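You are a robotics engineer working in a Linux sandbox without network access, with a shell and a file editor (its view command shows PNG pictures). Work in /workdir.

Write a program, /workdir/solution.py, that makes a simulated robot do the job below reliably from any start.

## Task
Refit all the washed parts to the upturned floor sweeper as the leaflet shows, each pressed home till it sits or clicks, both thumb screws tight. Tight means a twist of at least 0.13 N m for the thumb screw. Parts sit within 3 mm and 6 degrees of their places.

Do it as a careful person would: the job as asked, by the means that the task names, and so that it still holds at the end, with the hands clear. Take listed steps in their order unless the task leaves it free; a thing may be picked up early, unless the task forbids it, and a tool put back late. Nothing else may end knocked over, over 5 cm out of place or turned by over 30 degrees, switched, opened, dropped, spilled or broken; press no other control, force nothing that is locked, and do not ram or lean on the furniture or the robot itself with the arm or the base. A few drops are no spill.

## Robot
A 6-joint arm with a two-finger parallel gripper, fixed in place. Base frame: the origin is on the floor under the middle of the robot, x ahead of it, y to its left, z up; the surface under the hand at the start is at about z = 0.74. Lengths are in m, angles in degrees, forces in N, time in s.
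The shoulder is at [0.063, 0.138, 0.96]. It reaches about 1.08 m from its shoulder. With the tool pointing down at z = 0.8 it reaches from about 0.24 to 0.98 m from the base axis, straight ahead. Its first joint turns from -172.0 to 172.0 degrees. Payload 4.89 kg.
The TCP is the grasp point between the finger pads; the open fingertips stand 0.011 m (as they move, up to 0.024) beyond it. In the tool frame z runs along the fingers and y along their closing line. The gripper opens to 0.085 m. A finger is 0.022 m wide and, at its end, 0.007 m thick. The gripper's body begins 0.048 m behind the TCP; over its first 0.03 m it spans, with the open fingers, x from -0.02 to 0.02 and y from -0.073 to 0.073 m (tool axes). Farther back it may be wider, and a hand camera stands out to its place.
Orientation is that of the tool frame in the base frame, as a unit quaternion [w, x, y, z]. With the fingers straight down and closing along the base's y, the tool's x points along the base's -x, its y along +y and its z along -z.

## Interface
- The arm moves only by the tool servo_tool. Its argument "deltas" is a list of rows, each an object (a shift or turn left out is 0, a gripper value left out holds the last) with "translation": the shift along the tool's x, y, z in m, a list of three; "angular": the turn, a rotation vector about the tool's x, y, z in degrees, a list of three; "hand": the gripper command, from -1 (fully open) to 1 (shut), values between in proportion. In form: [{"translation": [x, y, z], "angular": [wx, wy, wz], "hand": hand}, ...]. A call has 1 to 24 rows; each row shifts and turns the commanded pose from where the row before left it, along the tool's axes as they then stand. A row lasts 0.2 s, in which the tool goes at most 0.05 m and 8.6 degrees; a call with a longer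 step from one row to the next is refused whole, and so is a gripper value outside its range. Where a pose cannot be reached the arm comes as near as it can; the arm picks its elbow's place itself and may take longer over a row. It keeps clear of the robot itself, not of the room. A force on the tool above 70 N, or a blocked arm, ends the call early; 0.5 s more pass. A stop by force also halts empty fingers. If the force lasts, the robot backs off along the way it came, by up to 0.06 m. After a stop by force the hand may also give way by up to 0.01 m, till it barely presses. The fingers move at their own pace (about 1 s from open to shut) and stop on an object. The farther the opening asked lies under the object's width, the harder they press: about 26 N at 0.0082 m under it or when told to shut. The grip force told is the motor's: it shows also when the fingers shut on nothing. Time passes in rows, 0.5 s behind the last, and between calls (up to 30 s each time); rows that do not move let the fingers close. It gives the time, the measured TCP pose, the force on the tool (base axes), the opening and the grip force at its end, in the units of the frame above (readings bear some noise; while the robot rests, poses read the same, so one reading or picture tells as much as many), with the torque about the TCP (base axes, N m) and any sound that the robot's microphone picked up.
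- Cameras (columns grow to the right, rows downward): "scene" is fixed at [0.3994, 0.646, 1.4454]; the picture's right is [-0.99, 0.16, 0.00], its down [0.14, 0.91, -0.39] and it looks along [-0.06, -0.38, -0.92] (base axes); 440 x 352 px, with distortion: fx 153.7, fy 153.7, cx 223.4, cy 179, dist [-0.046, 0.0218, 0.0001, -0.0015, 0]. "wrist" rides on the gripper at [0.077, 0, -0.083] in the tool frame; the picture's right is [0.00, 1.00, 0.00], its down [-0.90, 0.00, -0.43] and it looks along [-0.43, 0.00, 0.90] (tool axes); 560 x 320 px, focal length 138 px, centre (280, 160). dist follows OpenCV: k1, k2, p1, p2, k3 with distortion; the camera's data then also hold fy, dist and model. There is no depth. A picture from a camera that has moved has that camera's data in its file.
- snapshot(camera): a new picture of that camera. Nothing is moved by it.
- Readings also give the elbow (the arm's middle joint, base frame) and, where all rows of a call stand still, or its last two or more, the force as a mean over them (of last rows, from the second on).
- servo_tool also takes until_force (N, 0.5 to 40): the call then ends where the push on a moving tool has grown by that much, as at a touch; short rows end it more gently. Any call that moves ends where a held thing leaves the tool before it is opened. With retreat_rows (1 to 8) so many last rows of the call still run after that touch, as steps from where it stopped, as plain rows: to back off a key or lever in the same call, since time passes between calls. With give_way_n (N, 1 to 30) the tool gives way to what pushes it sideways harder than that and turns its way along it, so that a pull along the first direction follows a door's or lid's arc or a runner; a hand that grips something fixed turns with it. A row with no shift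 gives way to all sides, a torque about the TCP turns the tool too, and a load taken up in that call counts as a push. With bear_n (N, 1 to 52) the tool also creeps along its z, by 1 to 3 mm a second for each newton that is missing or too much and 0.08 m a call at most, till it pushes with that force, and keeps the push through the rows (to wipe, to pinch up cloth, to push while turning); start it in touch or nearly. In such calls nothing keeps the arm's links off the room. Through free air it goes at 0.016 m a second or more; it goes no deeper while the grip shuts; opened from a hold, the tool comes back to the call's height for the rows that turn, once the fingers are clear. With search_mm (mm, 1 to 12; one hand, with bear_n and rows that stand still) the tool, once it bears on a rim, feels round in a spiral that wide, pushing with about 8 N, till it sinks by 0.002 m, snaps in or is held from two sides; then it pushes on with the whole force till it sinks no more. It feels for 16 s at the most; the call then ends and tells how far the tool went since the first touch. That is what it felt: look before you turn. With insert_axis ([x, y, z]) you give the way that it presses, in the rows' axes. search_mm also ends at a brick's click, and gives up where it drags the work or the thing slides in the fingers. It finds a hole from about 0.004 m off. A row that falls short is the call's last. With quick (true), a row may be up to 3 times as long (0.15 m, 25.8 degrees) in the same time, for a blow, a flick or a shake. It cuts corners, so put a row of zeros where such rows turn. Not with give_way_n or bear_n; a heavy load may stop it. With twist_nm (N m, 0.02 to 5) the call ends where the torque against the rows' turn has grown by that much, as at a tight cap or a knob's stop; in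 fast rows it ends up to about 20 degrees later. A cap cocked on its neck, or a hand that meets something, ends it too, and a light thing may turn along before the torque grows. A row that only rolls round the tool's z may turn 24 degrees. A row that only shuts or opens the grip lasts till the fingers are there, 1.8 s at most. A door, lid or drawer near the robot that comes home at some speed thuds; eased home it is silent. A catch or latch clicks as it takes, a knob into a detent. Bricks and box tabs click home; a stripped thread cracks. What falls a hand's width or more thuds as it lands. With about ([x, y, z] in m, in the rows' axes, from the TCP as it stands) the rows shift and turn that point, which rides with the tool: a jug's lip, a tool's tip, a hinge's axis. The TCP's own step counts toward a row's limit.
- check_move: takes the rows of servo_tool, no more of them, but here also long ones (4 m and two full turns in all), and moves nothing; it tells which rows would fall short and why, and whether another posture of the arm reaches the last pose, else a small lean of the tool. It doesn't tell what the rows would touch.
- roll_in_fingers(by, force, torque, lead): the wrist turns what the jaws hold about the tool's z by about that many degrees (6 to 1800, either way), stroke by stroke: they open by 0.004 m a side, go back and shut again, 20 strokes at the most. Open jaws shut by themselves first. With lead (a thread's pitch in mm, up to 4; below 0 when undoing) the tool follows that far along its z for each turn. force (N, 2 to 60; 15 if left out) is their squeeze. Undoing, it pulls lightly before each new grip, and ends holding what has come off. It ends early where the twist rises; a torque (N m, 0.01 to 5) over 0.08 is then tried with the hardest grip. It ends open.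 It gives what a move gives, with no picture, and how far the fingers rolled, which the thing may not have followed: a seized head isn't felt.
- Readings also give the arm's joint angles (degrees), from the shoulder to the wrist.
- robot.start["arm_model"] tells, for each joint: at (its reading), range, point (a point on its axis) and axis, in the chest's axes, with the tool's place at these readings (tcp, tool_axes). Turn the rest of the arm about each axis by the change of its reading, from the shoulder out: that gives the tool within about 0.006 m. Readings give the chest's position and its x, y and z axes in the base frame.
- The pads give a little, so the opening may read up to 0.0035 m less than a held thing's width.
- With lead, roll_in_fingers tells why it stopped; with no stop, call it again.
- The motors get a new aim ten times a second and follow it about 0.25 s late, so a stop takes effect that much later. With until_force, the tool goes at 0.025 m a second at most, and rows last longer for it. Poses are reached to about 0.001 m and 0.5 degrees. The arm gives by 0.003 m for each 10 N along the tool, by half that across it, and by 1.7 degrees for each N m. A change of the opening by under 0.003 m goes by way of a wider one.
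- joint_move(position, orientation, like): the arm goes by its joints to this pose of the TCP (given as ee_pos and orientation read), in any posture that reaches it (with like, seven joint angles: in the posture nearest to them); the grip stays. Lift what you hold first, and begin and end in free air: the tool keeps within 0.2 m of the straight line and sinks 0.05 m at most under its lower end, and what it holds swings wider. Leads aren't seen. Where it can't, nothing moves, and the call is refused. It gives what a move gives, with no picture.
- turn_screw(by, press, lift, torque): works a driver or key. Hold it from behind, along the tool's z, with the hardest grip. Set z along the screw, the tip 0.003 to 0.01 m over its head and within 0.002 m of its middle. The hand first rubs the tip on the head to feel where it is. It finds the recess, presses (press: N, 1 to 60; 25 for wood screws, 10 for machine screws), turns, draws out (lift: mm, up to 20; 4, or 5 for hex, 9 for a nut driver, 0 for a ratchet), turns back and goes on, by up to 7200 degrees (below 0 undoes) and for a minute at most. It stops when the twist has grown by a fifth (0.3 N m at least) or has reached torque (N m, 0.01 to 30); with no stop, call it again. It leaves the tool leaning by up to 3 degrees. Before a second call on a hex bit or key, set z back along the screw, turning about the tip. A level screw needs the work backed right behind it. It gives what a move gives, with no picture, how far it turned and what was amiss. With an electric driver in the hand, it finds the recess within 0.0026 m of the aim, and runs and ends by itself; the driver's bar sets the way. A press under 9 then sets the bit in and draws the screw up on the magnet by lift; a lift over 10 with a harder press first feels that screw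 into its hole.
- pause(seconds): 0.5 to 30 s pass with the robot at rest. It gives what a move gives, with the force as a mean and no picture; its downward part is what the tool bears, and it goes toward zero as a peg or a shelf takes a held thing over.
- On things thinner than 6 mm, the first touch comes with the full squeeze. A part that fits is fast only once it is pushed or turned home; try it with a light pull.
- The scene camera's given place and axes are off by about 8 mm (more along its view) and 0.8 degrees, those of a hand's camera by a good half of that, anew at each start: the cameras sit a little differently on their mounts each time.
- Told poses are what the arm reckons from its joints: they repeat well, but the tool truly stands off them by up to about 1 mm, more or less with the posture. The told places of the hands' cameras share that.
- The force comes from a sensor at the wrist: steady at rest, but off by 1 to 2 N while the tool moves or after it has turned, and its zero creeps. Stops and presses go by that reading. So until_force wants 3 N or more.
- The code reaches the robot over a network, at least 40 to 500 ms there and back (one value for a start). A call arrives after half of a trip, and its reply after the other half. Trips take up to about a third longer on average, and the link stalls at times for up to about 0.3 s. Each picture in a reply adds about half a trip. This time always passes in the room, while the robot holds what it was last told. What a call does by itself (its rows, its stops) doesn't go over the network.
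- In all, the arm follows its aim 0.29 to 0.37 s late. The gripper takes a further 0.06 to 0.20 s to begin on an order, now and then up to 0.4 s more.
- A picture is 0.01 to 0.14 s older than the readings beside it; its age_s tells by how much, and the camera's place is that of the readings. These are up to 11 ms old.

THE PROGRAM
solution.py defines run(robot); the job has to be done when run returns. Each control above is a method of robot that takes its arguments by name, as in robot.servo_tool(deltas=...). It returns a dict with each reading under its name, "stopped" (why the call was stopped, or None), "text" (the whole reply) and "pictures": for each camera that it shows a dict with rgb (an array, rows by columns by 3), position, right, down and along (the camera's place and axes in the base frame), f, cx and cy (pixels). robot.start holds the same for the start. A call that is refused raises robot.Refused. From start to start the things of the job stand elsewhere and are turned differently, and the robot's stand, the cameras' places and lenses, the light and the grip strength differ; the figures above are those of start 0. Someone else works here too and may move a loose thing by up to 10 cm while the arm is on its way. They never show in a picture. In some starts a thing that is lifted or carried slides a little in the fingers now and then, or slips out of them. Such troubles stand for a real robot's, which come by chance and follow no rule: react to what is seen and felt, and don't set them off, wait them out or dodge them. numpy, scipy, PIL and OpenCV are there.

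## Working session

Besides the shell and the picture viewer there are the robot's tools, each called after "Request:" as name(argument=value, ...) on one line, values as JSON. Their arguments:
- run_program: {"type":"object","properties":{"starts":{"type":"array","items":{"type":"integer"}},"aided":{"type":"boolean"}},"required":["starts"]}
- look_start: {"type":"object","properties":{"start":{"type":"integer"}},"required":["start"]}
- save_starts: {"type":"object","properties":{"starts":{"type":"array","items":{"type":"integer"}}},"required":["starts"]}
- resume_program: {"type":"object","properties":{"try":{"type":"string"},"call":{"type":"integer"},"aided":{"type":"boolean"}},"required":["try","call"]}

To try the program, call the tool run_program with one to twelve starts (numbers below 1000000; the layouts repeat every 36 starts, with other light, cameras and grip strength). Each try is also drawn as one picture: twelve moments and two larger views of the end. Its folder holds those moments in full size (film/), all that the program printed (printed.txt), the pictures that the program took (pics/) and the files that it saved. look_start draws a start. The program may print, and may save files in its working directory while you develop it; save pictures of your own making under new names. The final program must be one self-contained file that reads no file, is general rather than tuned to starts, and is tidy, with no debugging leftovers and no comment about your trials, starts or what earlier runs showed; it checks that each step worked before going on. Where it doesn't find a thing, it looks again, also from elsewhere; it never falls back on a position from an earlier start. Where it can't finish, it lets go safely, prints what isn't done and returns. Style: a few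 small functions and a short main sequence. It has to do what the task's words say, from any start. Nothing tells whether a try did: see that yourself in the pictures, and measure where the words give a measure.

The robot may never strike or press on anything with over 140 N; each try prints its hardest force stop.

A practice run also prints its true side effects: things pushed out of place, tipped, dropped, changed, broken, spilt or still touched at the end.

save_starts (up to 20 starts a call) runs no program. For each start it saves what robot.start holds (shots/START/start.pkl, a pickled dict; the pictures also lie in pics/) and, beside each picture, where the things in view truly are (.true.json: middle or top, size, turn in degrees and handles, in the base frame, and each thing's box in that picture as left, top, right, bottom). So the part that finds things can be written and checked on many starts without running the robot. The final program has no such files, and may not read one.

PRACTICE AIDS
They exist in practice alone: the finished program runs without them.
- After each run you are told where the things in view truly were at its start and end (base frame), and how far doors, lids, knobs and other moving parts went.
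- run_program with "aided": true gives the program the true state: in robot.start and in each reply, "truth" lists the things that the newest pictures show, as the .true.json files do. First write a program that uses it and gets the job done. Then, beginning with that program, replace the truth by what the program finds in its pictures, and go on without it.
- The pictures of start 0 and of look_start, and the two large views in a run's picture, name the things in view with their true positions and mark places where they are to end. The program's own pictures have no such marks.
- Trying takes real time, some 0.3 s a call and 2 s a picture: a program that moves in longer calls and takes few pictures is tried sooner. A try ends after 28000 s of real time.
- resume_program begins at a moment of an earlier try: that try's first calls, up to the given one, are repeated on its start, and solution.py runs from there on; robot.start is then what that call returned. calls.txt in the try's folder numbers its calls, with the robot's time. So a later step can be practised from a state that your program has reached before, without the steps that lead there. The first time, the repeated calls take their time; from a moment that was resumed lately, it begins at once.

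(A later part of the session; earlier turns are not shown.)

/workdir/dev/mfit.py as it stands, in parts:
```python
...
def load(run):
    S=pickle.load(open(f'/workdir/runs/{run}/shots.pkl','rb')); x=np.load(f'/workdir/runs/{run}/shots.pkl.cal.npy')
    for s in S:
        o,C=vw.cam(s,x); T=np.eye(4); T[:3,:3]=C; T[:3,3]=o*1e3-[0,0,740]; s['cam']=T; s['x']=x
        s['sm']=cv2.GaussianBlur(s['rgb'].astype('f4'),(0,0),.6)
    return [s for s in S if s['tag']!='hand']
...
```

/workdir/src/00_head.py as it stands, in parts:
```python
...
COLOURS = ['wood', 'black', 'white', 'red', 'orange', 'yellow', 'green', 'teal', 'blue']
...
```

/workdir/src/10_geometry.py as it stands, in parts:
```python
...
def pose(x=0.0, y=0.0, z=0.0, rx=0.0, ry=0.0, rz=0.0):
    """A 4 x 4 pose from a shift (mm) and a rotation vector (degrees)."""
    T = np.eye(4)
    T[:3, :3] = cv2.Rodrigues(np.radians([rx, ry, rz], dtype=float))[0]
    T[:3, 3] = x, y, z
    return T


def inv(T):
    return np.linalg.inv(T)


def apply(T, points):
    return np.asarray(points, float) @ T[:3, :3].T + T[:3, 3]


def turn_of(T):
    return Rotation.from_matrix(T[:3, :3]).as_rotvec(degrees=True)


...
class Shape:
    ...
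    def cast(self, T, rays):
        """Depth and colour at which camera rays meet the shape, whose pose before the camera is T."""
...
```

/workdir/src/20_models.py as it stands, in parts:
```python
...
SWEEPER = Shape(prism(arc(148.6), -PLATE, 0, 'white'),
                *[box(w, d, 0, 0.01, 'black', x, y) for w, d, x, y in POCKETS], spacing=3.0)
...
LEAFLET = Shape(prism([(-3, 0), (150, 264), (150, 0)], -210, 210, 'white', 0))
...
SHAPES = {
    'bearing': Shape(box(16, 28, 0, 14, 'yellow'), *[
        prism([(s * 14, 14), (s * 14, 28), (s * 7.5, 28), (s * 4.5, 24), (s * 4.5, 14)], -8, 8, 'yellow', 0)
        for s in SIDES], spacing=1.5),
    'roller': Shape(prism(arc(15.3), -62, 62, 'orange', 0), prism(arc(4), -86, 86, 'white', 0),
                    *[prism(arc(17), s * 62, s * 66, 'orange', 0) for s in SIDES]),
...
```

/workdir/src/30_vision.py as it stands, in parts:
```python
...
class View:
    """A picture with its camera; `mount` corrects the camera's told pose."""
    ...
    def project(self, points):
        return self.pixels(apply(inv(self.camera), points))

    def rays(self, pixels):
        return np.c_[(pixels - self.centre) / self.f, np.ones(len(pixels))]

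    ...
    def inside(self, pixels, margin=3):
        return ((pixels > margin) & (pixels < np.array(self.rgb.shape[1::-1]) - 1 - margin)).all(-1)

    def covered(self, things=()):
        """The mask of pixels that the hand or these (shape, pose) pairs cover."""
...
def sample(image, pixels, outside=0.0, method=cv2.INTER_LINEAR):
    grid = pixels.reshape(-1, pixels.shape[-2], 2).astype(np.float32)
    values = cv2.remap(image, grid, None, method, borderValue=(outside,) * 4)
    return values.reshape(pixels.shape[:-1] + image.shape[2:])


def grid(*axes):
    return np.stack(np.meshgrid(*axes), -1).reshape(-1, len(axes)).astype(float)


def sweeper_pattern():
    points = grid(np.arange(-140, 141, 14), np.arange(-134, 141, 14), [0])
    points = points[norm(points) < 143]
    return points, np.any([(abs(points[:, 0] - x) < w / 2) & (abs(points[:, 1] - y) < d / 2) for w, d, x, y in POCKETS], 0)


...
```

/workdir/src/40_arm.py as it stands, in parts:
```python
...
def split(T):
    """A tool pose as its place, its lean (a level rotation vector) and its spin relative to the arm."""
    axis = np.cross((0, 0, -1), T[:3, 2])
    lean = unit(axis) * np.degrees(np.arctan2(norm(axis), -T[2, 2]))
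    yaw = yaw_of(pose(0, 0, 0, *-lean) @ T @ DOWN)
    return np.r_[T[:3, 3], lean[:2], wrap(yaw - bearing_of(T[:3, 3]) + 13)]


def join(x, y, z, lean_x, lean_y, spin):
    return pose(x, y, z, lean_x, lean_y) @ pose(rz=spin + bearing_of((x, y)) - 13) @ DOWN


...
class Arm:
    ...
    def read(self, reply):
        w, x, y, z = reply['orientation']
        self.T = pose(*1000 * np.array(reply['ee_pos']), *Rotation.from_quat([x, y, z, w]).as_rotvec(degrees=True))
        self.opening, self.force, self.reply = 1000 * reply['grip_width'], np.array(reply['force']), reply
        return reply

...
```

```bash
cd /workdir; cat src/30_vision.py src/40_arm.py dev/survey.py
```

```text
# ---------------------------------------------------------------- seeing

class View:
    """A picture with its camera; `mount` corrects the camera's told pose."""

    def __init__(self, picture, mount, tool=None, opening=85.0):
        self.rgb, self.mount, self.tool = picture['rgb'], mount, tool
        self.hand = hand_shape(round(opening))
        self.told = np.eye(4)
        axes = np.array([picture['right'], picture['down'], picture['along']]).T
        self.told[:3, :3] = Rotation.from_matrix(axes).as_matrix()
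        self.told[:3, 3] = 1000 * np.array(picture['position'])
        self.f, self.centre = picture['f'], np.array([picture['cx'], picture['cy']]) - 0.5
        self.dist = picture.get('dist', (0, 0))
        self.smooth = cv2.GaussianBlur(self.rgb.astype(np.float32), (0, 0), 0.7)

    @property
    def camera(self):
        return self.told @ self.mount

    def pixels(self, points):
        """Where points, given before the camera, lie in the picture."""
        q = points[..., :2] / np.maximum(points[..., 2:], 1.0)
        if self.dist[0]:
            r2 = (q ** 2).sum(-1, keepdims=True)
            q = q * (1 + self.dist[0] * r2 + self.dist[1] * r2 ** 2)
        return q * self.f + self.centre

    def project(self, points):
        return self.pixels(apply(inv(self.camera), points))

    def rays(self, pixels):
        return np.c_[(pixels - self.centre) / self.f, np.ones(len(pixels))]

    def on_plane(self, pixels, z):
        eye, rays = self.camera[:3, 3], self.rays(pixels) @ self.camera[:3, :3].T
        return eye + rays * (z - eye[2]) / np.minimum(rays[:, 2:], -1e-3)

    def inside(self, pixels, margin=3):
        return ((pixels > margin) & (pixels < np.array(self.rgb.shape[1::-1]) - 1 - margin)).all(-1)

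    def covered(self, things=()):
        """The mask of pixels that the hand or these (shape, pose) pairs cover."""
        mask = np.zeros(self.rgb.shape[:2], np.uint8)
        for shape, T in list(things) + ([] if self.tool is None else [(self.hand, self.tool)]):
            for corners in shape.solids:
                q = self.project(apply(T, corners)).clip(-3e4, 3e4).round().astype(np.int32)
                cv2.fillConvexPoly(mask, cv2.convexHull(q), 1)
        return mask > 0


def sample(image, pixels, outside=0.0, method=cv2.INTER_LINEAR):
    grid = pixels.reshape(-1, pixels.shape[-2], 2).astype(np.float32)
    values = cv2.remap(image, grid, None, method, borderValue=(outside,) * 4)
    return values.reshape(pixels.shape[:-1] + image.shape[2:])


def grid(*axes):
    return np.stack(np.meshgrid(*axes), -1).reshape(-1, len(axes)).astype(float)


def sweeper_pattern():
    points = grid(np.arange(-140, 141, 14), np.arange(-134, 141, 14), [0])
    points = points[norm(points) < 143]
    return points, np.any([(abs(points[:, 0] - x) < w / 2) & (abs(points[:, 1] - y) < d / 2) for w, d, x, y in POCKETS], 0)


def leaflet_pattern():
    points = grid(np.linspace(-201, 201, 31), np.arange(8, 260, 14), [0])
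    dark = np.any([norm(points - (u, v, 0)) < r for u, v, r in LEAFLET_PICTURES], 0)
    return apply(pose(z=5, rx=60), points), dark


def match_pattern(pattern, views, centre, span, yaws, step):
    """The pose on the level of `centre` at which a light and dark pattern best matches the views, and how well."""
    points, dark = pattern
    shades = [np.where(v.covered(), -1, np.sqrt(cv2.blur(v.smooth.min(2), (2, 2)))).astype(np.float32) for v in views]
    best = (-1.0, None)
    for _ in range(2):
        places = centre + grid(*[np.arange(-span, span + 1, step)] * 2, [0])
        for yaw in yaws:
            world, scores = (places[:, None] + apply(pose(rz=yaw), points)).astype(np.float32), 0
            for view, shade in zip(views, shades):
                seen = sample(shade, view.project(world), -1, cv2.INTER_NEAREST)
                valid = seen >= 0
                count = valid.sum(1, keepdims=True) + 1e-6
                a = (seen - (seen * valid).sum(1, keepdims=True) / count) * valid
                b = ((dark * valid).sum(1, keepdims=True) / count - dark) * valid
                scores += (a * b).sum(1) / np.sqrt(((a * a).sum(1) + count[:, 0]) * len(dark) * dark.var()) / len(views)
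            if scores.max() > best[0]:
                best = (scores.max(), pose(*places[scores.argmax()], rz=yaw))
        centre, span, step, yaws = best[1][:3, 3], 1.5 * step, step / 4, yaw_of(best[1]) + np.arange(-9, 10, 1.5)
    return best


def visible_edges(shape, T, view, others=()):
    """Indices of the edge points that part two colours in this view, their pixels, normals and both colours."""
    local = inv(view.camera) @ T
    points, to_eye = apply(local, shape.points), inv(local)[:3, 3] - shape.points
    front_a, front_b = (shape.face_a * to_eye).sum(1) > 0, (shape.face_b * to_eye).sum(1) > 0
    pixels = view.pixels(points)
    index = np.flatnonzero((front_a | front_b) & (points[:, 2] > 20) & view.inside(pixels))
    points, pixels = points[index], pixels[index]
    along = unit(view.pixels(points + 0.1 * shape.tangents[index] @ local[:3, :3].T) - pixels)
    normals = along[:, ::-1] * (1, -1)
    colours = np.stack([shape.cast(local, view.rays(pixels + s * 0.2 * normals))[1] for s in SIDES], 1)
    keep = np.flatnonzero(colours[:, 0] != colours[:, 1])
    keep = keep[shape.cast(local, view.rays(pixels[keep]))[0] > points[keep, 2] - 0.1]
    for (other, place), s in product([(view.hand, view.tool), *others], SIDES):
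        depth = other.cast(inv(view.camera) @ place, view.rays(pixels[keep] + s * 2.5 * normals[keep]))[0]
        keep = keep[depth > points[keep, 2] + 15]
    return index[keep], pixels[keep], normals[keep], colours[keep]


def measure_edges(view, pixels, normals, colours, reach):
    """How far along its normal each expected edge truly lies, and whether it was seen at all."""
    steps = np.arange(-reach - 2, reach + 2.01, 0.5)
    line = pixels[:, None] + normals[:, None] * steps[:, None]
    across = normals[:, None, ::-1] * (1, -1)
    profile = sum(sample(view.smooth, line + k * across, method=cv2.INTER_CUBIC) for k in (-0.8, 0, 0.8)) / 3
    slope = norm(profile[:, 5:-3] - profile[:, 3:-5])
    grey = profile.mean(2)
    sign = np.where((colours[:, 0] == 1) | (colours[:, 1] == 2), 1, -1)[:, None]
    score = slope * (sign * (grey[:, 8:] - grey[:, :-8]) > 0)
    score[:, 1:-1] *= (slope[:, 1:-1] >= slope[:, 2:]) & (slope[:, 1:-1] > slope[:, :-2])
    rows, at = np.arange(len(pixels)), score[:, 1:-1].argmax(1) + 1
    before, peak, after = slope[rows, at - 1], slope[rows, at], slope[rows, at + 1]
    shift = steps[4:-4][at] + 0.25 * (before - after) / np.minimum(before - 2 * peak + after, -1e-6)
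    return shift, score[rows, at] > 4


def fit_sweeper(T, views, mount, reaches):
    """Fit the sweeper's pose and the camera's mount (in place) to the pockets' rims; gives the pose and the share that agrees."""
    for reach in reaches:
        seen = []
        for view in views:
            index, pixels, normals, colours = visible_edges(SWEEPER, T, view)
            shift, found = measure_edges(view, pixels, normals, colours, reach)
            found &= colours.min(1) >= 0
            seen.append((view, SWEEPER.points[index[found]], normals[found], (pixels + normals * shift[:, None])[found]))

        def misses(x):
            return np.concatenate([0.1 * x] + [
                ((v.pixels(apply(inv(v.camera @ pose(*x[:6])) @ T @ pose(*x[6:]), p)) - q) * n).sum(1) for v, p, n, q in seen])

        result = least_squares(misses, np.zeros(12), loss='cauchy', f_scale=0.2 * reach, max_nfev=15)
        mount[:] = mount @ pose(*result.x[:6])
        T = T @ pose(*result.x[6:])
    return T, np.mean(abs(result.fun) < 0.6)
# ---------------------------------------------------------------- the arm

DOWN = pose(ry=180)
AXIS = np.array([60.0, 0.0, 960.0])  # where the first two joints' axes meet
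UPPER_ARM, FOREARM, WRIST_SIDE, WRIST_OUT, WRIST_TO_TCP = 425.0, 392.0, 134.0, 100.0, 242.0


def shifted(T, x=0.0, y=0.0, z=0.0):
    return pose(x, y, z) @ T


def bearing_of(point):
    return np.degrees(np.arctan2(point[1] - AXIS[1], point[0] - AXIS[0]))


def split(T):
    """A tool pose as its place, its lean (a level rotation vector) and its spin relative to the arm."""
    axis = np.cross((0, 0, -1), T[:3, 2])
    lean = unit(axis) * np.degrees(np.arctan2(norm(axis), -T[2, 2]))
    yaw = yaw_of(pose(0, 0, 0, *-lean) @ T @ DOWN)
    return np.r_[T[:3, 3], lean[:2], wrap(yaw - bearing_of(T[:3, 3]) + 13)]


def join(x, y, z, lean_x, lean_y, spin):
    return pose(x, y, z, lean_x, lean_y) @ pose(rz=spin + bearing_of((x, y)) - 13) @ DOWN


def between(A, B, step=45.0, turn=7.0):
    """Poses from after A up to B, along which the last joint doesn't wind up."""
    a, b = split(A), split(B)
    swing = abs(b[5] - a[5] + bearing_of(b) - bearing_of(a)) + norm(b[3:5] - a[3:5])
    count = int(max(norm(b[:3] - a[:3]) / step, swing / turn)) + 1
    yaws = np.linspace(a[5] + bearing_of(a), b[5] + bearing_of(b), count + 1)
    return [join(*p[:5], yaw - bearing_of(p)) for p, yaw in zip(np.linspace(a, b, count + 1), yaws)][1:]


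def wrist_points(T):
    """Points along the wrist and forearm with the tool at T, or None if T is out of easy reach."""
    wrist = T[:3, 3] - WRIST_TO_TCP * T[:3, 2] - AXIS
    if norm(wrist[:2]) < 250:
        return None
    first = np.arctan2(wrist[1], wrist[0]) - np.arcsin(WRIST_SIDE / norm(wrist[:2]))
    side = np.array([-np.sin(first), np.cos(first), 0])
    out = unit(np.cross(T[:3, 2], side))
    end = wrist - WRIST_OUT * out - WRIST_SIDE * side
    span = norm(end)
    if not 150 < span < UPPER_ARM + FOREARM - 8 or out @ T[:3, 0] > 0.96 or abs(split(T)[5]) > 172:
        return None
    along = (UPPER_ARM ** 2 - FOREARM ** 2 + span ** 2) / (2 * span)
    elbow = (end * along + np.cross(end, side) * np.sqrt(UPPER_ARM ** 2 - along ** 2)) / span
    return AXIS + np.array([wrist + 60 * T[:3, 2], wrist + 10 * out, wrist - WRIST_OUT * out, end + 65 * side,
                            end - 10 * side, 0.75 * end + 0.25 * elbow])


class Arm:
    """The robot's controls in terms of poses, with its latest readings."""

    def __init__(self, robot):
        self.robot, self.mount = robot, np.eye(4)
        self.read(robot.start)

    def read(self, reply):
        w, x, y, z = reply['orientation']
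        self.T = pose(*1000 * np.array(reply['ee_pos']), *Rotation.from_quat([x, y, z, w]).as_rotvec(degrees=True))
        self.opening, self.force, self.reply = 1000 * reply['grip_width'], np.array(reply['force']), reply
        return reply

    def follow(self, poses, opening=None, **options):
        """Run through the poses; gives why the arm stopped early, or None."""
        rows = []
        for A, B in zip([self.T] + poses, poses):
            step = inv(A) @ B
            rows.append({'translation': (step[:3, 3] / 1000).tolist(), 'angular': turn_of(step).tolist()})
        if opening is not None:
            rows[0]['hand'] = float(np.clip(1 - opening / 42.5, -1, 1))
        for first in range(0, len(rows), 24):
            if self.read(self.robot.servo_tool(deltas=rows[first:first + 24], **options))['stopped']:
                break
        return self.reply['stopped']

    def look(self):
        return View(self.robot.snapshot(camera='wrist')['pictures']['wrist'], self.mount, self.T, self.opening)
import pickle,time
np.set_printoptions(precision=2,suppress=True,linewidth=170)
def vec(T): return np.r_[T[:3,3],turn_of(T)]
def run(robot):
    arm=Arm(robot); out={'views':[]}
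    t=time.time()
    start=robot.start['pictures']
    found=[match_pattern(sweeper_pattern(),[v],np.array([480,250,TABLE_Z+PLATE]),400,range(0,360,15),14) for v in (View(start['scene'],np.eye(4)),View(start['wrist'],arm.mount,arm.T))]
    print([round(float(s),2) for s,T in found],end='')
    body=max(found,key=lambda f:f[0])[1]
    def go(T):
        arm.follow(between(arm.T,T)+[T])
    def look(T,tag):
        go(T); r=robot.snapshot(camera='wrist'); v=View(r['pictures']['wrist'],arm.mount,arm.T); v.truth=r['truth']; v.tag=tag; out['views'].append(v); return v
    x,y,z=body[:3,3]; b=bearing_of((x,y))
    def polar(r,a,h,lean=0,spin=13):
        d=pose(rz=a)[:3,:2].T
        return join(*(AXIS+d[0]*r)[:2],TABLE_Z+h,*(-lean*d[1][:2]),spin)
    r0=norm(body[:2,3]-AXIS[:2])
    views=[look(polar(r0,b,260),'high')]
    s,body=match_pattern(sweeper_pattern(),views,body[:3,3],70,range(0,360,15),10); print(round(s,2),end=' ')
    x,y,z=body[:3,3]
    lv=[look(polar(r0-30,b,210,35),'leaf')]
    for spin,h,r,lean in ((-110,150,25,0),(13,110,30,18),(130,150,25,0),(70,115,-10,-15)):
        views.append(look(join(x,y,TABLE_Z+h,0,0,spin)@pose(x=-r,ry=-lean),'cal'))
    body,share=fit_sweeper(body,views,arm.mount,(10,8,5,3,2,2)); print(round(share,2),vec(body),end=' ')
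    t=time.time()
    c=AXIS+pose(rz=b)[:3,0]*(r0+250); c[2]=TABLE_Z
    s,leaf=match_pattern(leaflet_pattern(),lv,c,220,b-90+np.arange(-45,46,9),14); print(round(s,2),vec(leaf)[[0,1,5]])
    def ok(T):
        w=wrist_points(T)
        return w is not None and LEAFLET.distance(leaf,np.vstack([w,apply(T,[(0,0,-20),(0,0,-80),(70,0,-90)])])).min()>90
    for side in SIDES:
        for r,a in ((480,35),(740,40),(800,25),(560,10)):
            T=polar(r,b+side*a,210,0)
            while not all(ok(P) for P in between(arm.T,T)[1:]+[T]) and r>400: r-=20; T=polar(r,b+side*a,210,0)
            look(T,'survey')
    out['views']=[dict(rgb=v.rgb,told=v.told,tool=v.tool,tag=v.tag,truth=v.truth,f=v.f) for v in out['views']]
    out.update(body=body,leaf=leaf,mount=arm.mount)
    pickle.dump(out,open('survey.pkl','wb'))
```

View /workdir/start0/pics/000_wrist.png

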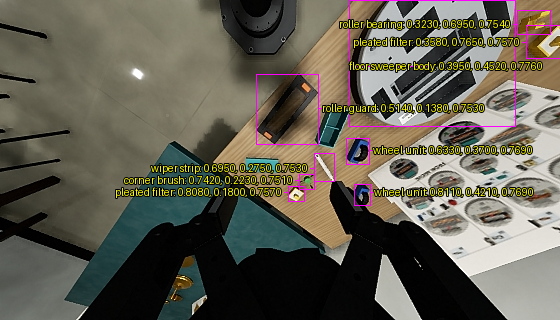

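```bash
cd /workdir; ls runs; cat dev/vw.py; python3 -c "
import pickle
d=pickle.load(open('runs/009_start3/survey.pkl','rb'))
for v in d['views']: print(v['tag'],v['tool'][:3,3].round(),len(v['truth']))
import pprint; pprint.pprint(d['views'][0]['truth'])
"
```

```text
002_start1
004_start1
005_start1
006_start0
007_start8
008_start8
009_start11
009_start13
009_start15
009_start16
009_start18
009_start20
009_start23
009_start3
009_start30
009_start4
009_start44
009_start9
import pickle,numpy as np,cv2
from scipy.spatial.transform import Rotation as Rot
def Rz(a): return Rot.from_euler('z',a,degrees=True).as_matrix()
def cam(s,x=None):
    C=np.array([s['right'],s['down'],s['along']]).T; u,_,v=np.linalg.svd(C); C=u@v
    if x is None: return s['position'],C
    return s['position']+C@x[:3],C@Rot.from_rotvec(x[3:6]).as_matrix()
def proj(s,P,x=None):
    o,C=cam(s,x); d=(P-o)@C
    z=np.maximum(d[...,2],1e-3)
    return d[...,0]/z*s['f']+s['cx']-.5,d[...,1]/z*s['f']+s['cy']-.5
def rect(s,c,u,v,w,h,k,x=None):
    U,V=np.meshgrid((np.arange(int(2*w*k))+.5)/k-w,h-(np.arange(int(2*h*k))+.5)/k)
    a,b=proj(s,np.array(c)+U[...,None]*u+V[...,None]*v,x)
    return cv2.remap(s['rgb'][...,::-1].copy(),a.astype('f4'),b.astype('f4'),cv2.INTER_CUBIC)
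def grid(ims,n):
    ims=list(ims)+[np.zeros_like(ims[0])]*(-len(ims)%n)
    return np.vstack([np.hstack(ims[i:i+n]) for i in range(0,len(ims),n)])
def aim(s,c,w,h,k,x=None):
    o,C=cam(s,x); d=np.array(c)-o; d/=np.linalg.norm(d); u=C[:,0]-d*(C[:,0]@d); u/=np.linalg.norm(u)
    return rect(s,c,u,np.cross(u,d),w,h,k,x)
high [ 437.  484. 1000.] 16
leaf [418. 459. 950.] 16
cal [444. 483. 889.] 16
cal [452. 530. 851.] 16
cal [410. 510. 889.] 16
cal [438. 496. 855.] 16
survey [518. 141. 951.] 16
survey [783. 155. 949.] 16
survey [772. 364. 951.] 16
survey [475. 375. 951.] 16
survey [ 85. 479. 949.] 16
survey [ 33. 740. 949.] 16
survey [241. 779. 951.] 16
survey [323. 496. 949.] 16
[{'centre': [0.434, 0.494, 0.776],
  'foot_top_z': [0.74, 0.812],
  'name': 'floor sweeper body',
  'size': [0.3, 0.3, 0.072],
  'tilt': 0,
  'yaw': -44.0},
 {'centre': [0.073, 0.78, 0.754],
  'foot_top_z': [0.74, 0.768],
  'name': 'roller bearing',
  'size': [0.016, 0.028, 0.028],
  'tilt': 0,
  'yaw': -120.0},
 {'centre': [0.34, 0.757, 0.754],
  'foot_top_z': [0.74, 0.768],
  'name': 'roller bearing',
  'size': [0.016, 0.028, 0.028],
  'tilt': 0,
  'yaw': 108.0},
 {'centre': [0.15, 0.651, 0.762],
  'foot_top_z': [0.745, 0.779],
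  'name': 'brush roller',
  'size': [0.172, 0.034, 0.034],
  'tilt': 0,
  'yaw': -44.0},
 {'centre': [0.42, 0.912, 0.758],
  'foot_top_z': [0.74, 0.777],
  'name': 'battery pack',
  'size': [0.068, 0.037, 0.037],
  'tilt': 0,
  'yaw': 147.0},
 {'centre': [0.236, 0.665, 0.747],
  'foot_top_z': [0.74, 0.755],
  'name': 'battery cover',
  'size': [0.148, 0.045, 0.015],
  'tilt': 0,
  'yaw': -48.0},
 {'centre': [0.908, 0.225, 0.757],
  'foot_top_z': [0.74, 0.775],
  'name': 'pleated filter',
  'size': [0.049, 0.042, 0.035],
  'tilt': 0,
  'yaw': 4.0},
 {'centre': [0.2, 0.884, 0.757],
  'foot_top_z': [0.74, 0.775],
  'name': 'pleated filter',
  'size': [0.049, 0.042, 0.035],
  'tilt': 0,
  'yaw': -14.0},
 {'centre': [0.74, 0.317, 0.769],
  'foot_top_z': [0.74, 0.799],
  'name': 'wheel unit',
  'size': [0.031, 0.075, 0.059],
  'tilt': 0,
  'yaw': -32.0},
 {'centre': [0.255, 0.792, 0.751],
  'foot_top_z': [0.74, 0.761],
  'name': 'corner brush',
  'size': [0.06, 0.052, 0.021],
  'tilt': 0,
  'yaw': -52.0},
 {'centre': [0.125, 0.545, 0.756],
  'foot_top_z': [0.74, 0.772],
  'name': 'thumb screw',
  'size': [0.024, 0.024, 0.032],
  'tilt': 0,
  'yaw': 116.0},
 {'centre': [0.668, 0.405, 0.769],
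  'foot_top_z': [0.74, 0.799],
  'name': 'wheel unit',
  'size': [0.031, 0.075, 0.059],
  'tilt': 0,
  'yaw': -44.0},
 {'centre': [0.866, 0.481, 0.751],
  'foot_top_z': [0.74, 0.761],
  'name': 'corner brush',
  'size': [0.06, 0.052, 0.021],
  'tilt': 0,
  'yaw': 140.0},
 {'centre': [0.213, 0.454, 0.756],
  'foot_top_z': [0.74, 0.772],
  'name': 'thumb screw',
  'size': [0.024, 0.024, 0.032],
  'tilt': 0,
  'yaw': -130.0},
 {'centre': [0.534, 0.208, 0.753],
  'foot_top_z': [0.74, 0.766],
  'name': 'roller guard',
  'size': [0.192, 0.072, 0.026],
  'tilt': 0,
  'yaw': -51.0},
 {'centre': [0.671, 0.197, 0.753],
  'foot_top_z': [0.74, 0.766],
  'name': 'wiper strip',
  'size': [0.118, 0.012, 0.026],
  'tilt': 0,
  'yaw': -47.0}]
```

```bash
cd /workdir; cat > tmp/sv.py <<'E'
import pickle,sys,cv2,numpy as np
d=pickle.load(open(sys.argv[1],'rb'))
idx=[int(a) for a in sys.argv[2:]]
ims=[d['views'][i]['rgb'][...,::-1] for i in idx]
cv2.imwrite('tmp/a.png',np.vstack([np.hstack(ims[i:i+3]) for i in range(0,len(ims),3)]))
E
python3 tmp/sv.py runs/009_start3/survey.pkl 0 2 3 6 7 8 10 11 12
```

```text
(no output)
```

View /workdir/tmp/a.png

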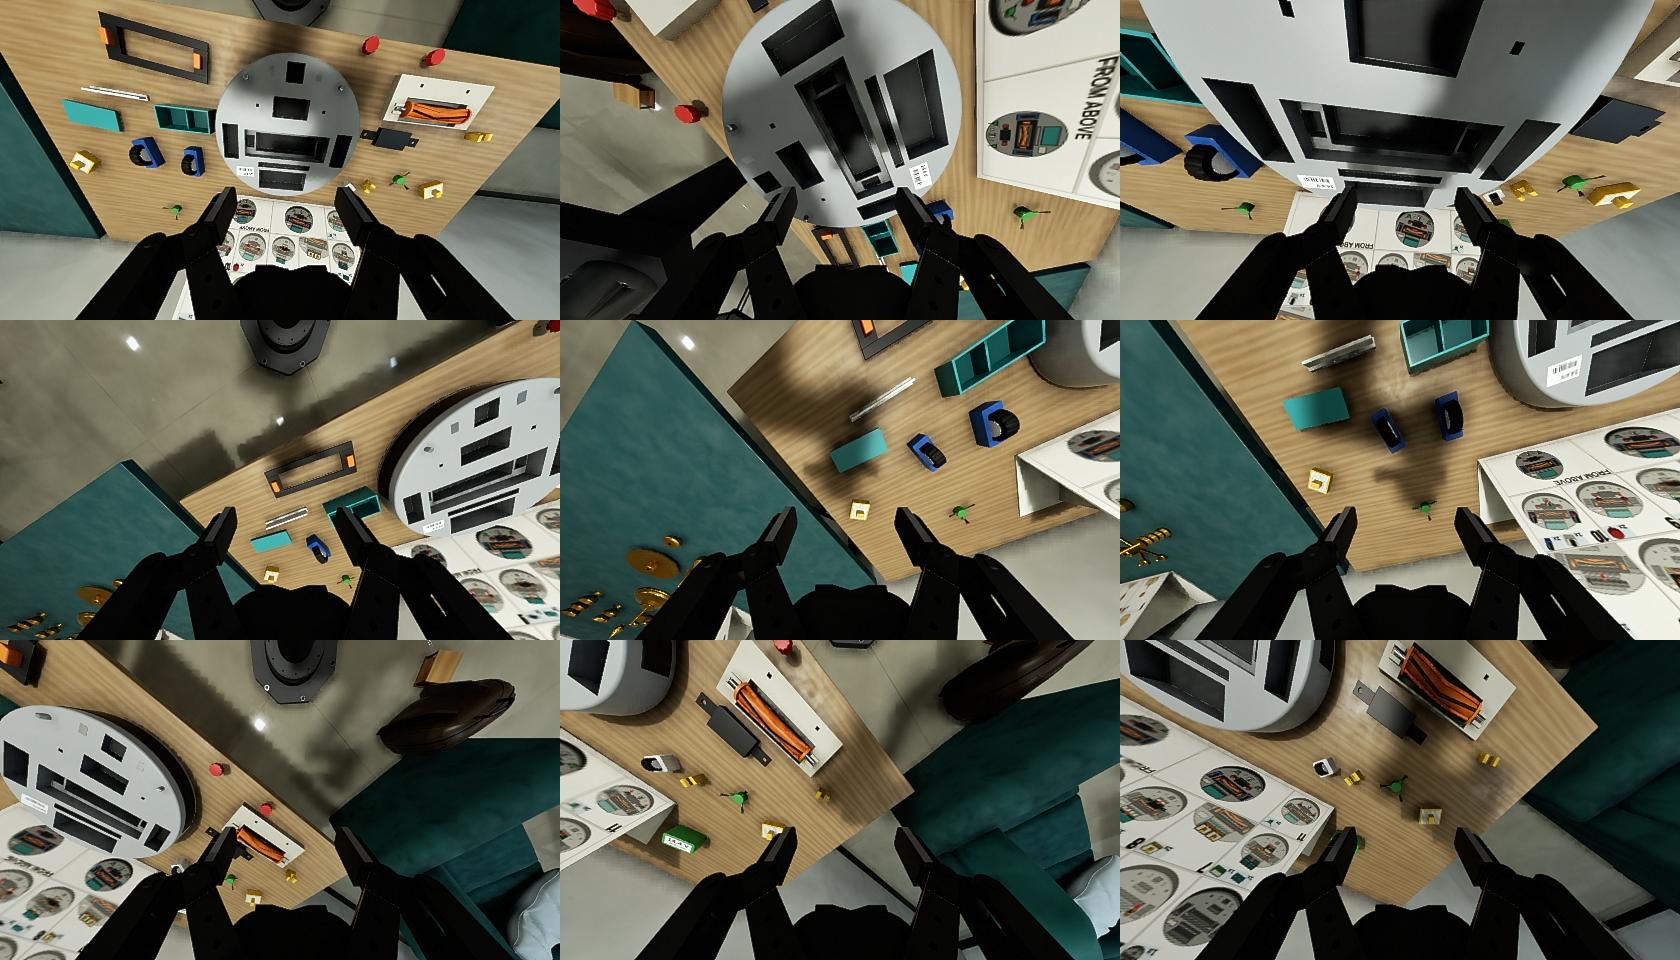

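```bash
cd /workdir; cat > dev/lib.py <<'E'
import glob,pickle,sys,json,time,os
src='\n\n'.join(open(f).read() for f in sorted(glob.glob('/workdir/src/*.py')))
open('/workdir/tmp/_all.py','w').write(src)
exec(compile(src,'/workdir/tmp/_all.py','exec'))
np.set_printoptions(precision=2,suppress=True,linewidth=170)
NAMES={'roller bearing':'bearing','brush roller':'roller','battery pack':'battery','battery cover':'cover','pleated filter':'filter','wheel unit':'wheel','corner brush':'brush','thumb screw':'screw','roller guard':'guard','wiper strip':'wiper','front caster':'caster','dust cup':'cup','dust cup lid':'lid'}
def vec(T): return np.r_[T[:3,3],turn_of(T)]
def mkview(d,mount):
    t=d['told']
    v=View(dict(rgb=d['rgb'],right=t[:3,0],down=t[:3,1],along=t[:3,2],position=t[:3,3]/1000,f=d['f'],cx=280,cy=160),mount,d['tool'],d.get('opening',85.))
    v.tag=d.get('tag'); v.truth=d.get('truth'); return v
def true_pose(t):
    k=NAMES.get(t['name'])
    if k is None or t['tilt']>4: return k,None
    c=np.array(t['centre'])*1000
    T=pose(c[0],c[1],c[2] if k=='roller' else t['foot_top_z'][0]*1000,rz=t['yaw'])
    if k=='brush': T=T@pose(y=6)
    return k,T
def surveys():
    for f in sorted(glob.glob('/workdir/runs/009_*/survey.pkl')):
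        d=pickle.load(open(f,'rb')); d['name']=f.split('/')[-2]; d['views']=[mkview(v,d['mount']) for v in d['views']]
        yield d
E
cat > tmp/t.py <<'E'
from dev.lib import *
R=pose(rz=45)
for s in range(36):
    tr={}
    for f in glob.glob(f'shots/{s}/pics/*.true.json'):
        j=json.load(open(f))
        j=j if isinstance(j,list) else j.get('things',j)
        for t in j: tr[(t['name'],tuple(t.get('centre',t.get('top'))))]=t
    P=np.array([apply(R,np.array(k[1])*1000) for k in tr if k[0] in NAMES])
    b=[apply(R,np.array(k[1])*1000) for k in tr if k[0]=='floor sweeper body'][0]
    l=[(apply(R,np.array(k[1])*1000)[:2].round(),tr[k]['yaw']) for k in tr if k[0]=='leaflet']
    print(s,len(P),b[:2].round(),P[:,:2].min(0).round(),P[:,:2].max(0).round(),l,set(k[0] for k in tr)-set(NAMES)-{'leaflet','floor sweeper body','roller holder'})
E
PYTHONPATH=. python3 tmp/t.py
```

```text
Traceback (most recent call last):
  File "/workdir/tmp/t.py", line 1, in <module>
    from dev.lib import *
  File "/workdir/dev/lib.py", line 4, in <module>
    exec(compile(src,'/workdir/tmp/_all.py','exec'))
    ~~~~^^^^^^^^^^^^^^^^^^^^^^^^^^^^^^^^^^^^^^^^^^^^
  File "/workdir/tmp/_all.py", line 8, in <module>
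    import cv2
ModuleNotFoundError: No module named 'cv2'
```

```bash
cd /workdir; echo $PYTHONPATH; cat > py <<'E'
#!/bin/bash
PYTHONPATH=$PYTHONPATH:/workdir OMP_NUM_THREADS=1 OPENBLAS_NUM_THREADS=1 exec python3 "$@"
E
chmod +x py; ./py tmp/t.py
```

```text
0 15 [-40. 599.] [-547.  418.] [444. 871.] [] set()
1 15 [ -5. 562.] [-450.  484.] [424. 921.] [] set()
2 15 [-40. 599.] [-535.  414.] [381. 802.] [] set()
3 15 [-42. 656.] [-500.  472.] [483. 952.] [] set()
4 15 [ 73. 558.] [-314.  369.] [568. 783.] [] set()
5 15 [ 28. 595.] [-471.  451.] [402. 885.] [] set()
6 15 [ 56. 661.] [-436.  527.] [530. 832.] [] set()
7 15 [ 14. 699.] [-476.  581.] [449. 960.] [] set()
8 15 [-25. 713.] [-564.  564.] [431. 856.] [] set()
9 15 [ 19. 600.] [-450.  414.] [492. 829.] [] set()
10 15 [110. 669.] [-339.  516.] [571. 950.] [] set()
11 15 [ 60. 599.] [-412.  439.] [440. 887.] [] set()
12 15 [ 11. 649.] [-466.  469.] [461. 955.] [] set()
13 15 [-49. 507.] [-538.  435.] [441. 824.] [] set()
14 15 [ 60. 599.] [-438.  420.] [545. 892.] [] set()
15 15 [ 88. 579.] [-435.  419.] [554. 955.] [] set()
16 15 [390. 395.] [ 4. 71.] [899. 863.] [] set()
17 15 [  6. 588.] [-465.  431.] [533. 869.] [] set()
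18 15 [-22. 622.] [-519.  494.] [467. 961.] [] set()
19 15 [-89. 597.] [-560.  460.] [354. 885.] [] set()
20 15 [-76. 596.] [-598.  421.] [390. 924.] [] set()
21 15 [102. 687.] [-399.  556.] [489. 949.] [] set()
22 15 [-42. 604.] [-544.  442.] [489. 895.] [] set()
23 15 [-36. 708.] [-536.  519.] [320. 936.] [] set()
24 15 [ 42. 710.] [-447.  515.] [ 541. 1010.] [] set()
25 15 [110. 649.] [-353.  496.] [580. 918.] [] set()
26 15 [ 13. 656.] [-508.  479.] [439. 916.] [] set()
27 15 [ 12. 598.] [-485.  419.] [506. 895.] [] set()
28 15 [ 96. 679.] [-397.  521.] [ 617. 1025.] [] set()
29 15 [-80. 602.] [-580.  434.] [307. 931.] [] set()
30 15 [ 61. 653.] [-426.  520.] [535. 962.] [] set()
31 15 [322. 536.] [-67. 144.] [820. 895.] [] set()
32 15 [ -2. 639.] [-441.  537.] [526. 926.] [] set()
33 15 [-44. 574.] [-495.  429.] [436. 853.] [] set()
34 15 [-35. 533.] [-544.  379.] [441. 818.] [] set()
35 15 [112. 608.] [-390.  470.] [565. 954.] [] set()
```

```bash
cd /workdir; cat > tmp/cols.py <<'E'
from dev.lib import *
out=[]
for d in surveys():
    pts,dark=sweeper_pattern()
    w=[]
    for v in d['views']:
        if v.tag in('cal','high'):
            q=v.project(apply(d['body'],pts[~dark])); q=q[v.inside(q)]
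            c=sample(v.smooth,q); c=c[~v.covered()[q[:,1].astype(int),q[:,0].astype(int)]]
            w.append(c)
    w=np.vstack(w); w=w[(w.mean(1)>60)&(w.max(1)<245)]; g=np.median(w/w.mean(1,keepdims=True),0)
    print(d['name'],g,np.median(w))
    for vi,v in enumerate(d['views']):
        cov=cv2.dilate(v.covered([(SWEEPER,d['body']),(LEAFLET,d['leaf'])]).astype('u1'),np.ones((7,7)))>0
        allm=np.zeros(cov.shape,'u1')
        for t in v.truth:
            k,T=true_pose(t)
            if T is None: continue
            q=v.project(apply(T,SHAPES[k].corners))
            if not v.inside(q,8).all(): continue
            lo,hi=q.min(0).astype(int)-7,q.max(0).astype(int)+7
            px=grid(np.arange(lo[0],hi[0]),np.arange(lo[1],hi[1]))
            c=SHAPES[k].cast(inv(v.camera)@T,v.rays(px))[1].reshape(hi[1]-lo[1],-1)
            for ci in np.unique(c):
                if ci==0: continue
                m=cv2.erode((c==ci).astype('u1'),np.ones((3,3) if ci>0 else (9,9)))>0
                m&=~cov[lo[1]:hi[1],lo[0]:hi[0]]
                p=v.smooth[lo[1]:hi[1],lo[0]:hi[0]][m]
                if len(p)>150: p=p[np.random.choice(len(p),150,False)]
                if len(p): out.append((d['name'],vi,k,max(ci,0),p/g))
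pickle.dump(out,open('tmp/cols.pkl','wb'))
E
./py tmp/cols.py; cat > tmp/colplot.py <<'E'
from dev.lib import *
out=pickle.load(open('tmp/cols.pkl','rb'))
ims=[]
for ci,name in enumerate(COLOURS):
    p=np.vstack([o[4] for o in out if o[3]==ci]).astype('f4')
    if len(p)>20000: p=p[np.random.choice(len(p),20000,False)]
    h=cv2.cvtColor(p[None],cv2.COLOR_RGB2HSV)[0]
    im=np.full((260,640,3),110,'u1')
    H=((h[:,0]+60)%360).astype(int); S=(255-h[:,1]*250).astype(int); V=h[:,2].clip(0,255).astype(int)
    for s in np.arange(0,1.01,.2): im[int(255-s*250)]=140
    for x in range(0,361,30): im[:,x]=140
    for x in range(0,256,50): im[:,x+375]=140
    im[S,H]=p[:,::-1].clip(0,255); im[S,V+375]=p[:,::-1].clip(0,255)
    cv2.putText(im,name,(290,20),0,.6,(255,255,255)); ims.append(im)
cv2.imwrite('tmp/a.png',np.vstack([np.hstack(ims[i:i+3]) for i in range(0,9,3)]))
E
./py tmp/colplot.py
```

```text
009_start11 [1.05 1.02 0.94] 147.15857
009_start13 [0.99 1.01 1.  ] 190.95786
009_start15 [0.93 1.03 1.04] 168.61829
009_start16 [1.05 1.01 0.94] 160.09442
009_start18 [0.96 1.01 1.03] 174.20743
009_start20 [0.96 1.02 1.02] 137.62782
009_start23 [1.02 1.   0.97] 157.78535
009_start3 [0.99 1.03 0.99] 151.86978
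009_start30 [0.99 1.01 1.01] 159.68336
009_start4 [1.01 1.01 0.98] 183.18277
009_start44 [0.98 1.02 1.  ] 135.54143
009_start9 [1.01 1.01 0.97] 172.46967
```

View /workdir/tmp/a.png

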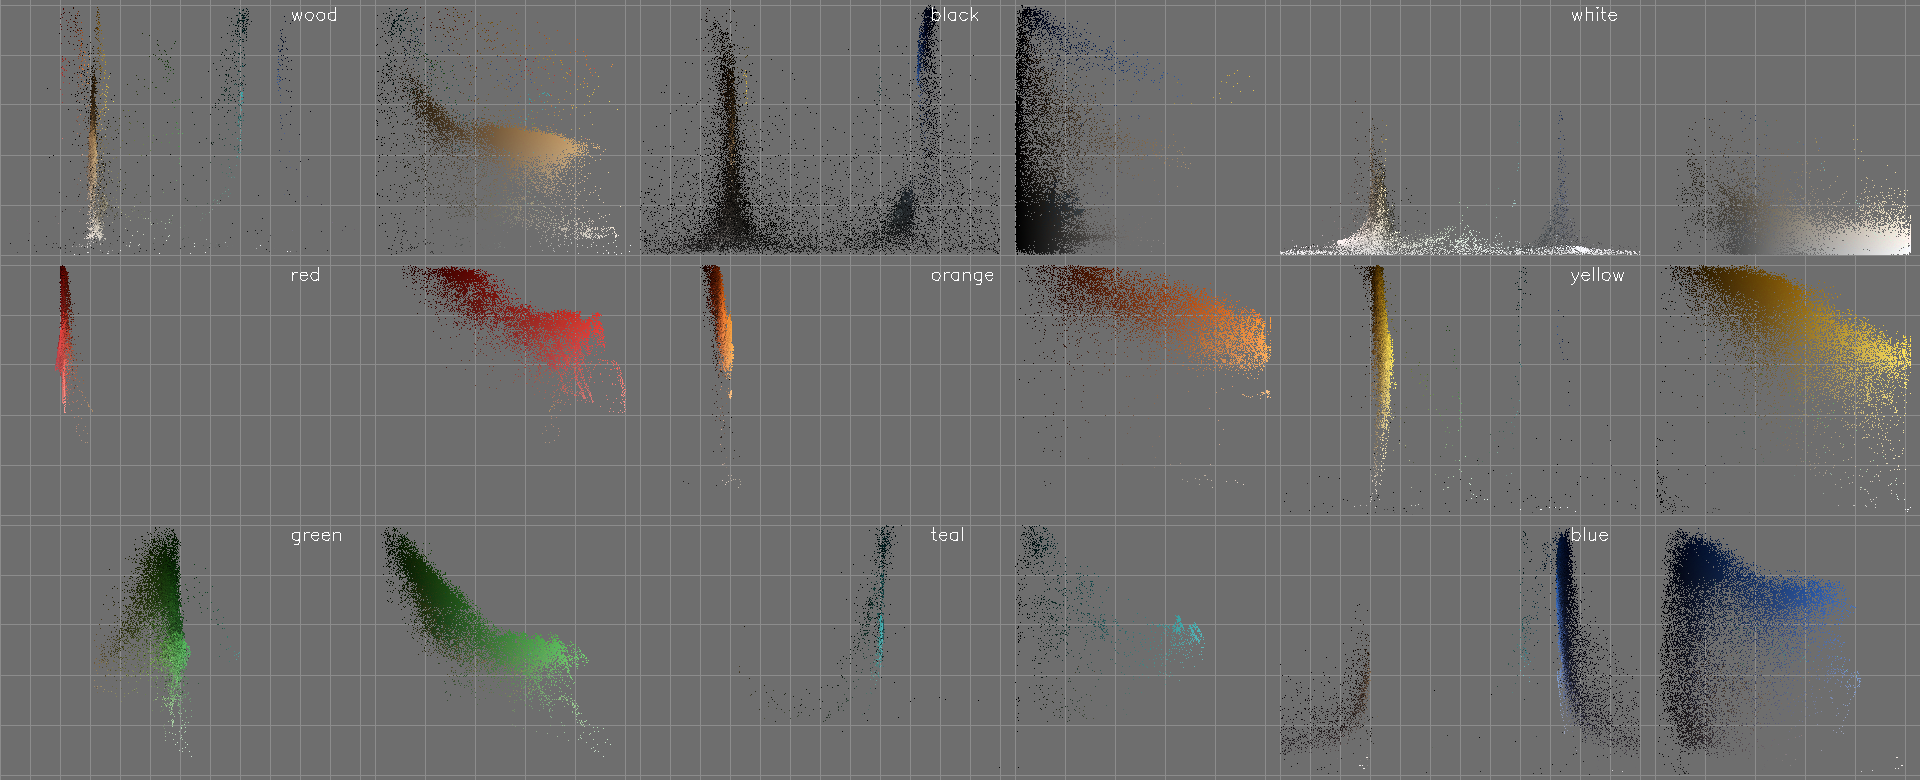

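```bash
cd /workdir; cat > tmp/t.py <<'E'
from dev.lib import *
out=pickle.load(open('tmp/cols.pkl','rb'))
for ci,name in enumerate(COLOURS):
  for k in sorted(set(o[2] for o in out if o[3]==ci)) if ci else [None]:
    p=np.vstack([o[4] for o in out if o[3]==ci and k in (None,o[2])]); V=p.max(1)
    print(name,k,len(p),np.percentile(V,[2,10,50,90,98]).round(),[tuple(int(x) for x in np.median(p[abs(V-v)<6],0)) for v in (20,40,70,110,160,205,245) if (abs(V-v)<6).sum()>5])
E
./py tmp/t.py
```

```text
wood None 149574 [ 28.  69. 149. 182. 204.] [(6, 17, 16), (39, 32, 18), (69, 54, 34), (110, 87, 59), (159, 128, 89), (203, 172, 125), (241, 232, 221)]
black brush 453 [  7.  17.  62. 123. 158.] [(22, 13, 5), (39, 27, 13), (69, 51, 29), (109, 86, 61), (157, 130, 99)]
black caster 299 [ 1.  2.  9. 36. 90.] [(20, 16, 14), (36, 33, 28)]
black cover 11847 [ 3.  7. 31. 60. 94.] [(20, 19, 18), (35, 36, 37), (67, 64, 64), (110, 104, 101), (205, 174, 69)]
black guard 4817 [ 5. 14. 39. 65. 91.] [(22, 20, 18), (39, 36, 33), (67, 62, 59), (109, 100, 96)]
black wheel 18232 [ 2.  3. 15. 41. 94.] [(18, 16, 16), (37, 33, 33), (41, 47, 65), (61, 73, 105), (157, 128, 101)]
white battery 7294 [112. 149. 208. 246. 258.] [(72, 70, 63), (110, 110, 104), (159, 159, 155), (204, 203, 200), (241, 240, 239)]
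white caster 687 [ 32.  40.  99. 166. 209.] [(40, 37, 28), (71, 68, 61), (110, 100, 89), (158, 153, 146), (205, 200, 194)]
white filter 11535 [ 81. 116. 211. 245. 254.] [(23, 22, 22), (69, 64, 51), (110, 104, 91), (158, 152, 141), (204, 199, 191), (244, 237, 228)]
white roller 622 [ 36.  51.  94. 169. 195.] [(40, 34, 29), (70, 65, 59), (110, 101, 99), (159, 154, 153), (200, 198, 199)]
white wheel 6155 [ 67.  80. 102. 130. 149.] [(37, 39, 41), (69, 69, 70), (108, 107, 106), (157, 152, 146)]
white wiper 8560 [ 46.  77. 163. 228. 252.] [(40, 36, 30), (70, 65, 57), (109, 103, 94), (159, 153, 148), (204, 198, 193), (243, 238, 236)]
red screw 10657 [ 61.  83. 162. 208. 225.] [(40, 2, 1), (71, 7, 4), (108, 19, 14), (160, 46, 40), (203, 62, 57), (246, 126, 117)]
orange guard 4140 [ 47.  64. 178. 245. 252.] [(42, 14, 5), (69, 23, 4), (110, 48, 17), (160, 90, 44), (205, 129, 63), (245, 160, 78)]
orange roller 4656 [ 26.  59. 152. 212. 236.] [(22, 4, 1), (40, 10, 3), (70, 24, 7), (109, 43, 14), (160, 74, 28), (205, 106, 42), (242, 131, 53)]
yellow bearing 13787 [ 39.  77. 121. 203. 235.] [(21, 9, 0), (40, 24, 2), (70, 47, 5), (110, 76, 11), (159, 124, 36), (205, 171, 66), (242, 216, 96)]
yellow filter 16803 [ 40.  68. 115. 210. 244.] [(17, 16, 17), (40, 25, 3), (70, 46, 5), (109, 77, 16), (159, 128, 47), (205, 179, 80), (246, 218, 92)]
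green battery 10334 [ 23.  40.  60. 125. 173.] [(5, 20, 2), (16, 41, 8), (29, 69, 20), (59, 109, 55), (99, 158, 93), (160, 203, 154)]
green brush 9937 [ 28.  43.  97. 172. 190.] [(7, 22, 2), (15, 40, 7), (28, 69, 24), (56, 109, 50), (84, 160, 81), (108, 202, 109)]
teal cup 978 [  3.  11.  36.  90. 142.] [(2, 19, 19), (13, 38, 36), (23, 67, 66), (61, 109, 107), (80, 160, 162)]
teal lid 600 [ 80. 137. 165. 182. 186.] [(47, 109, 110), (65, 162, 163)]
blue wheel 20834 [ 14.  26.  52. 139. 174.] [(6, 9, 21), (8, 18, 39), (15, 33, 68), (35, 60, 109), (48, 89, 159), (126, 155, 202), (244, 238, 235)]
```

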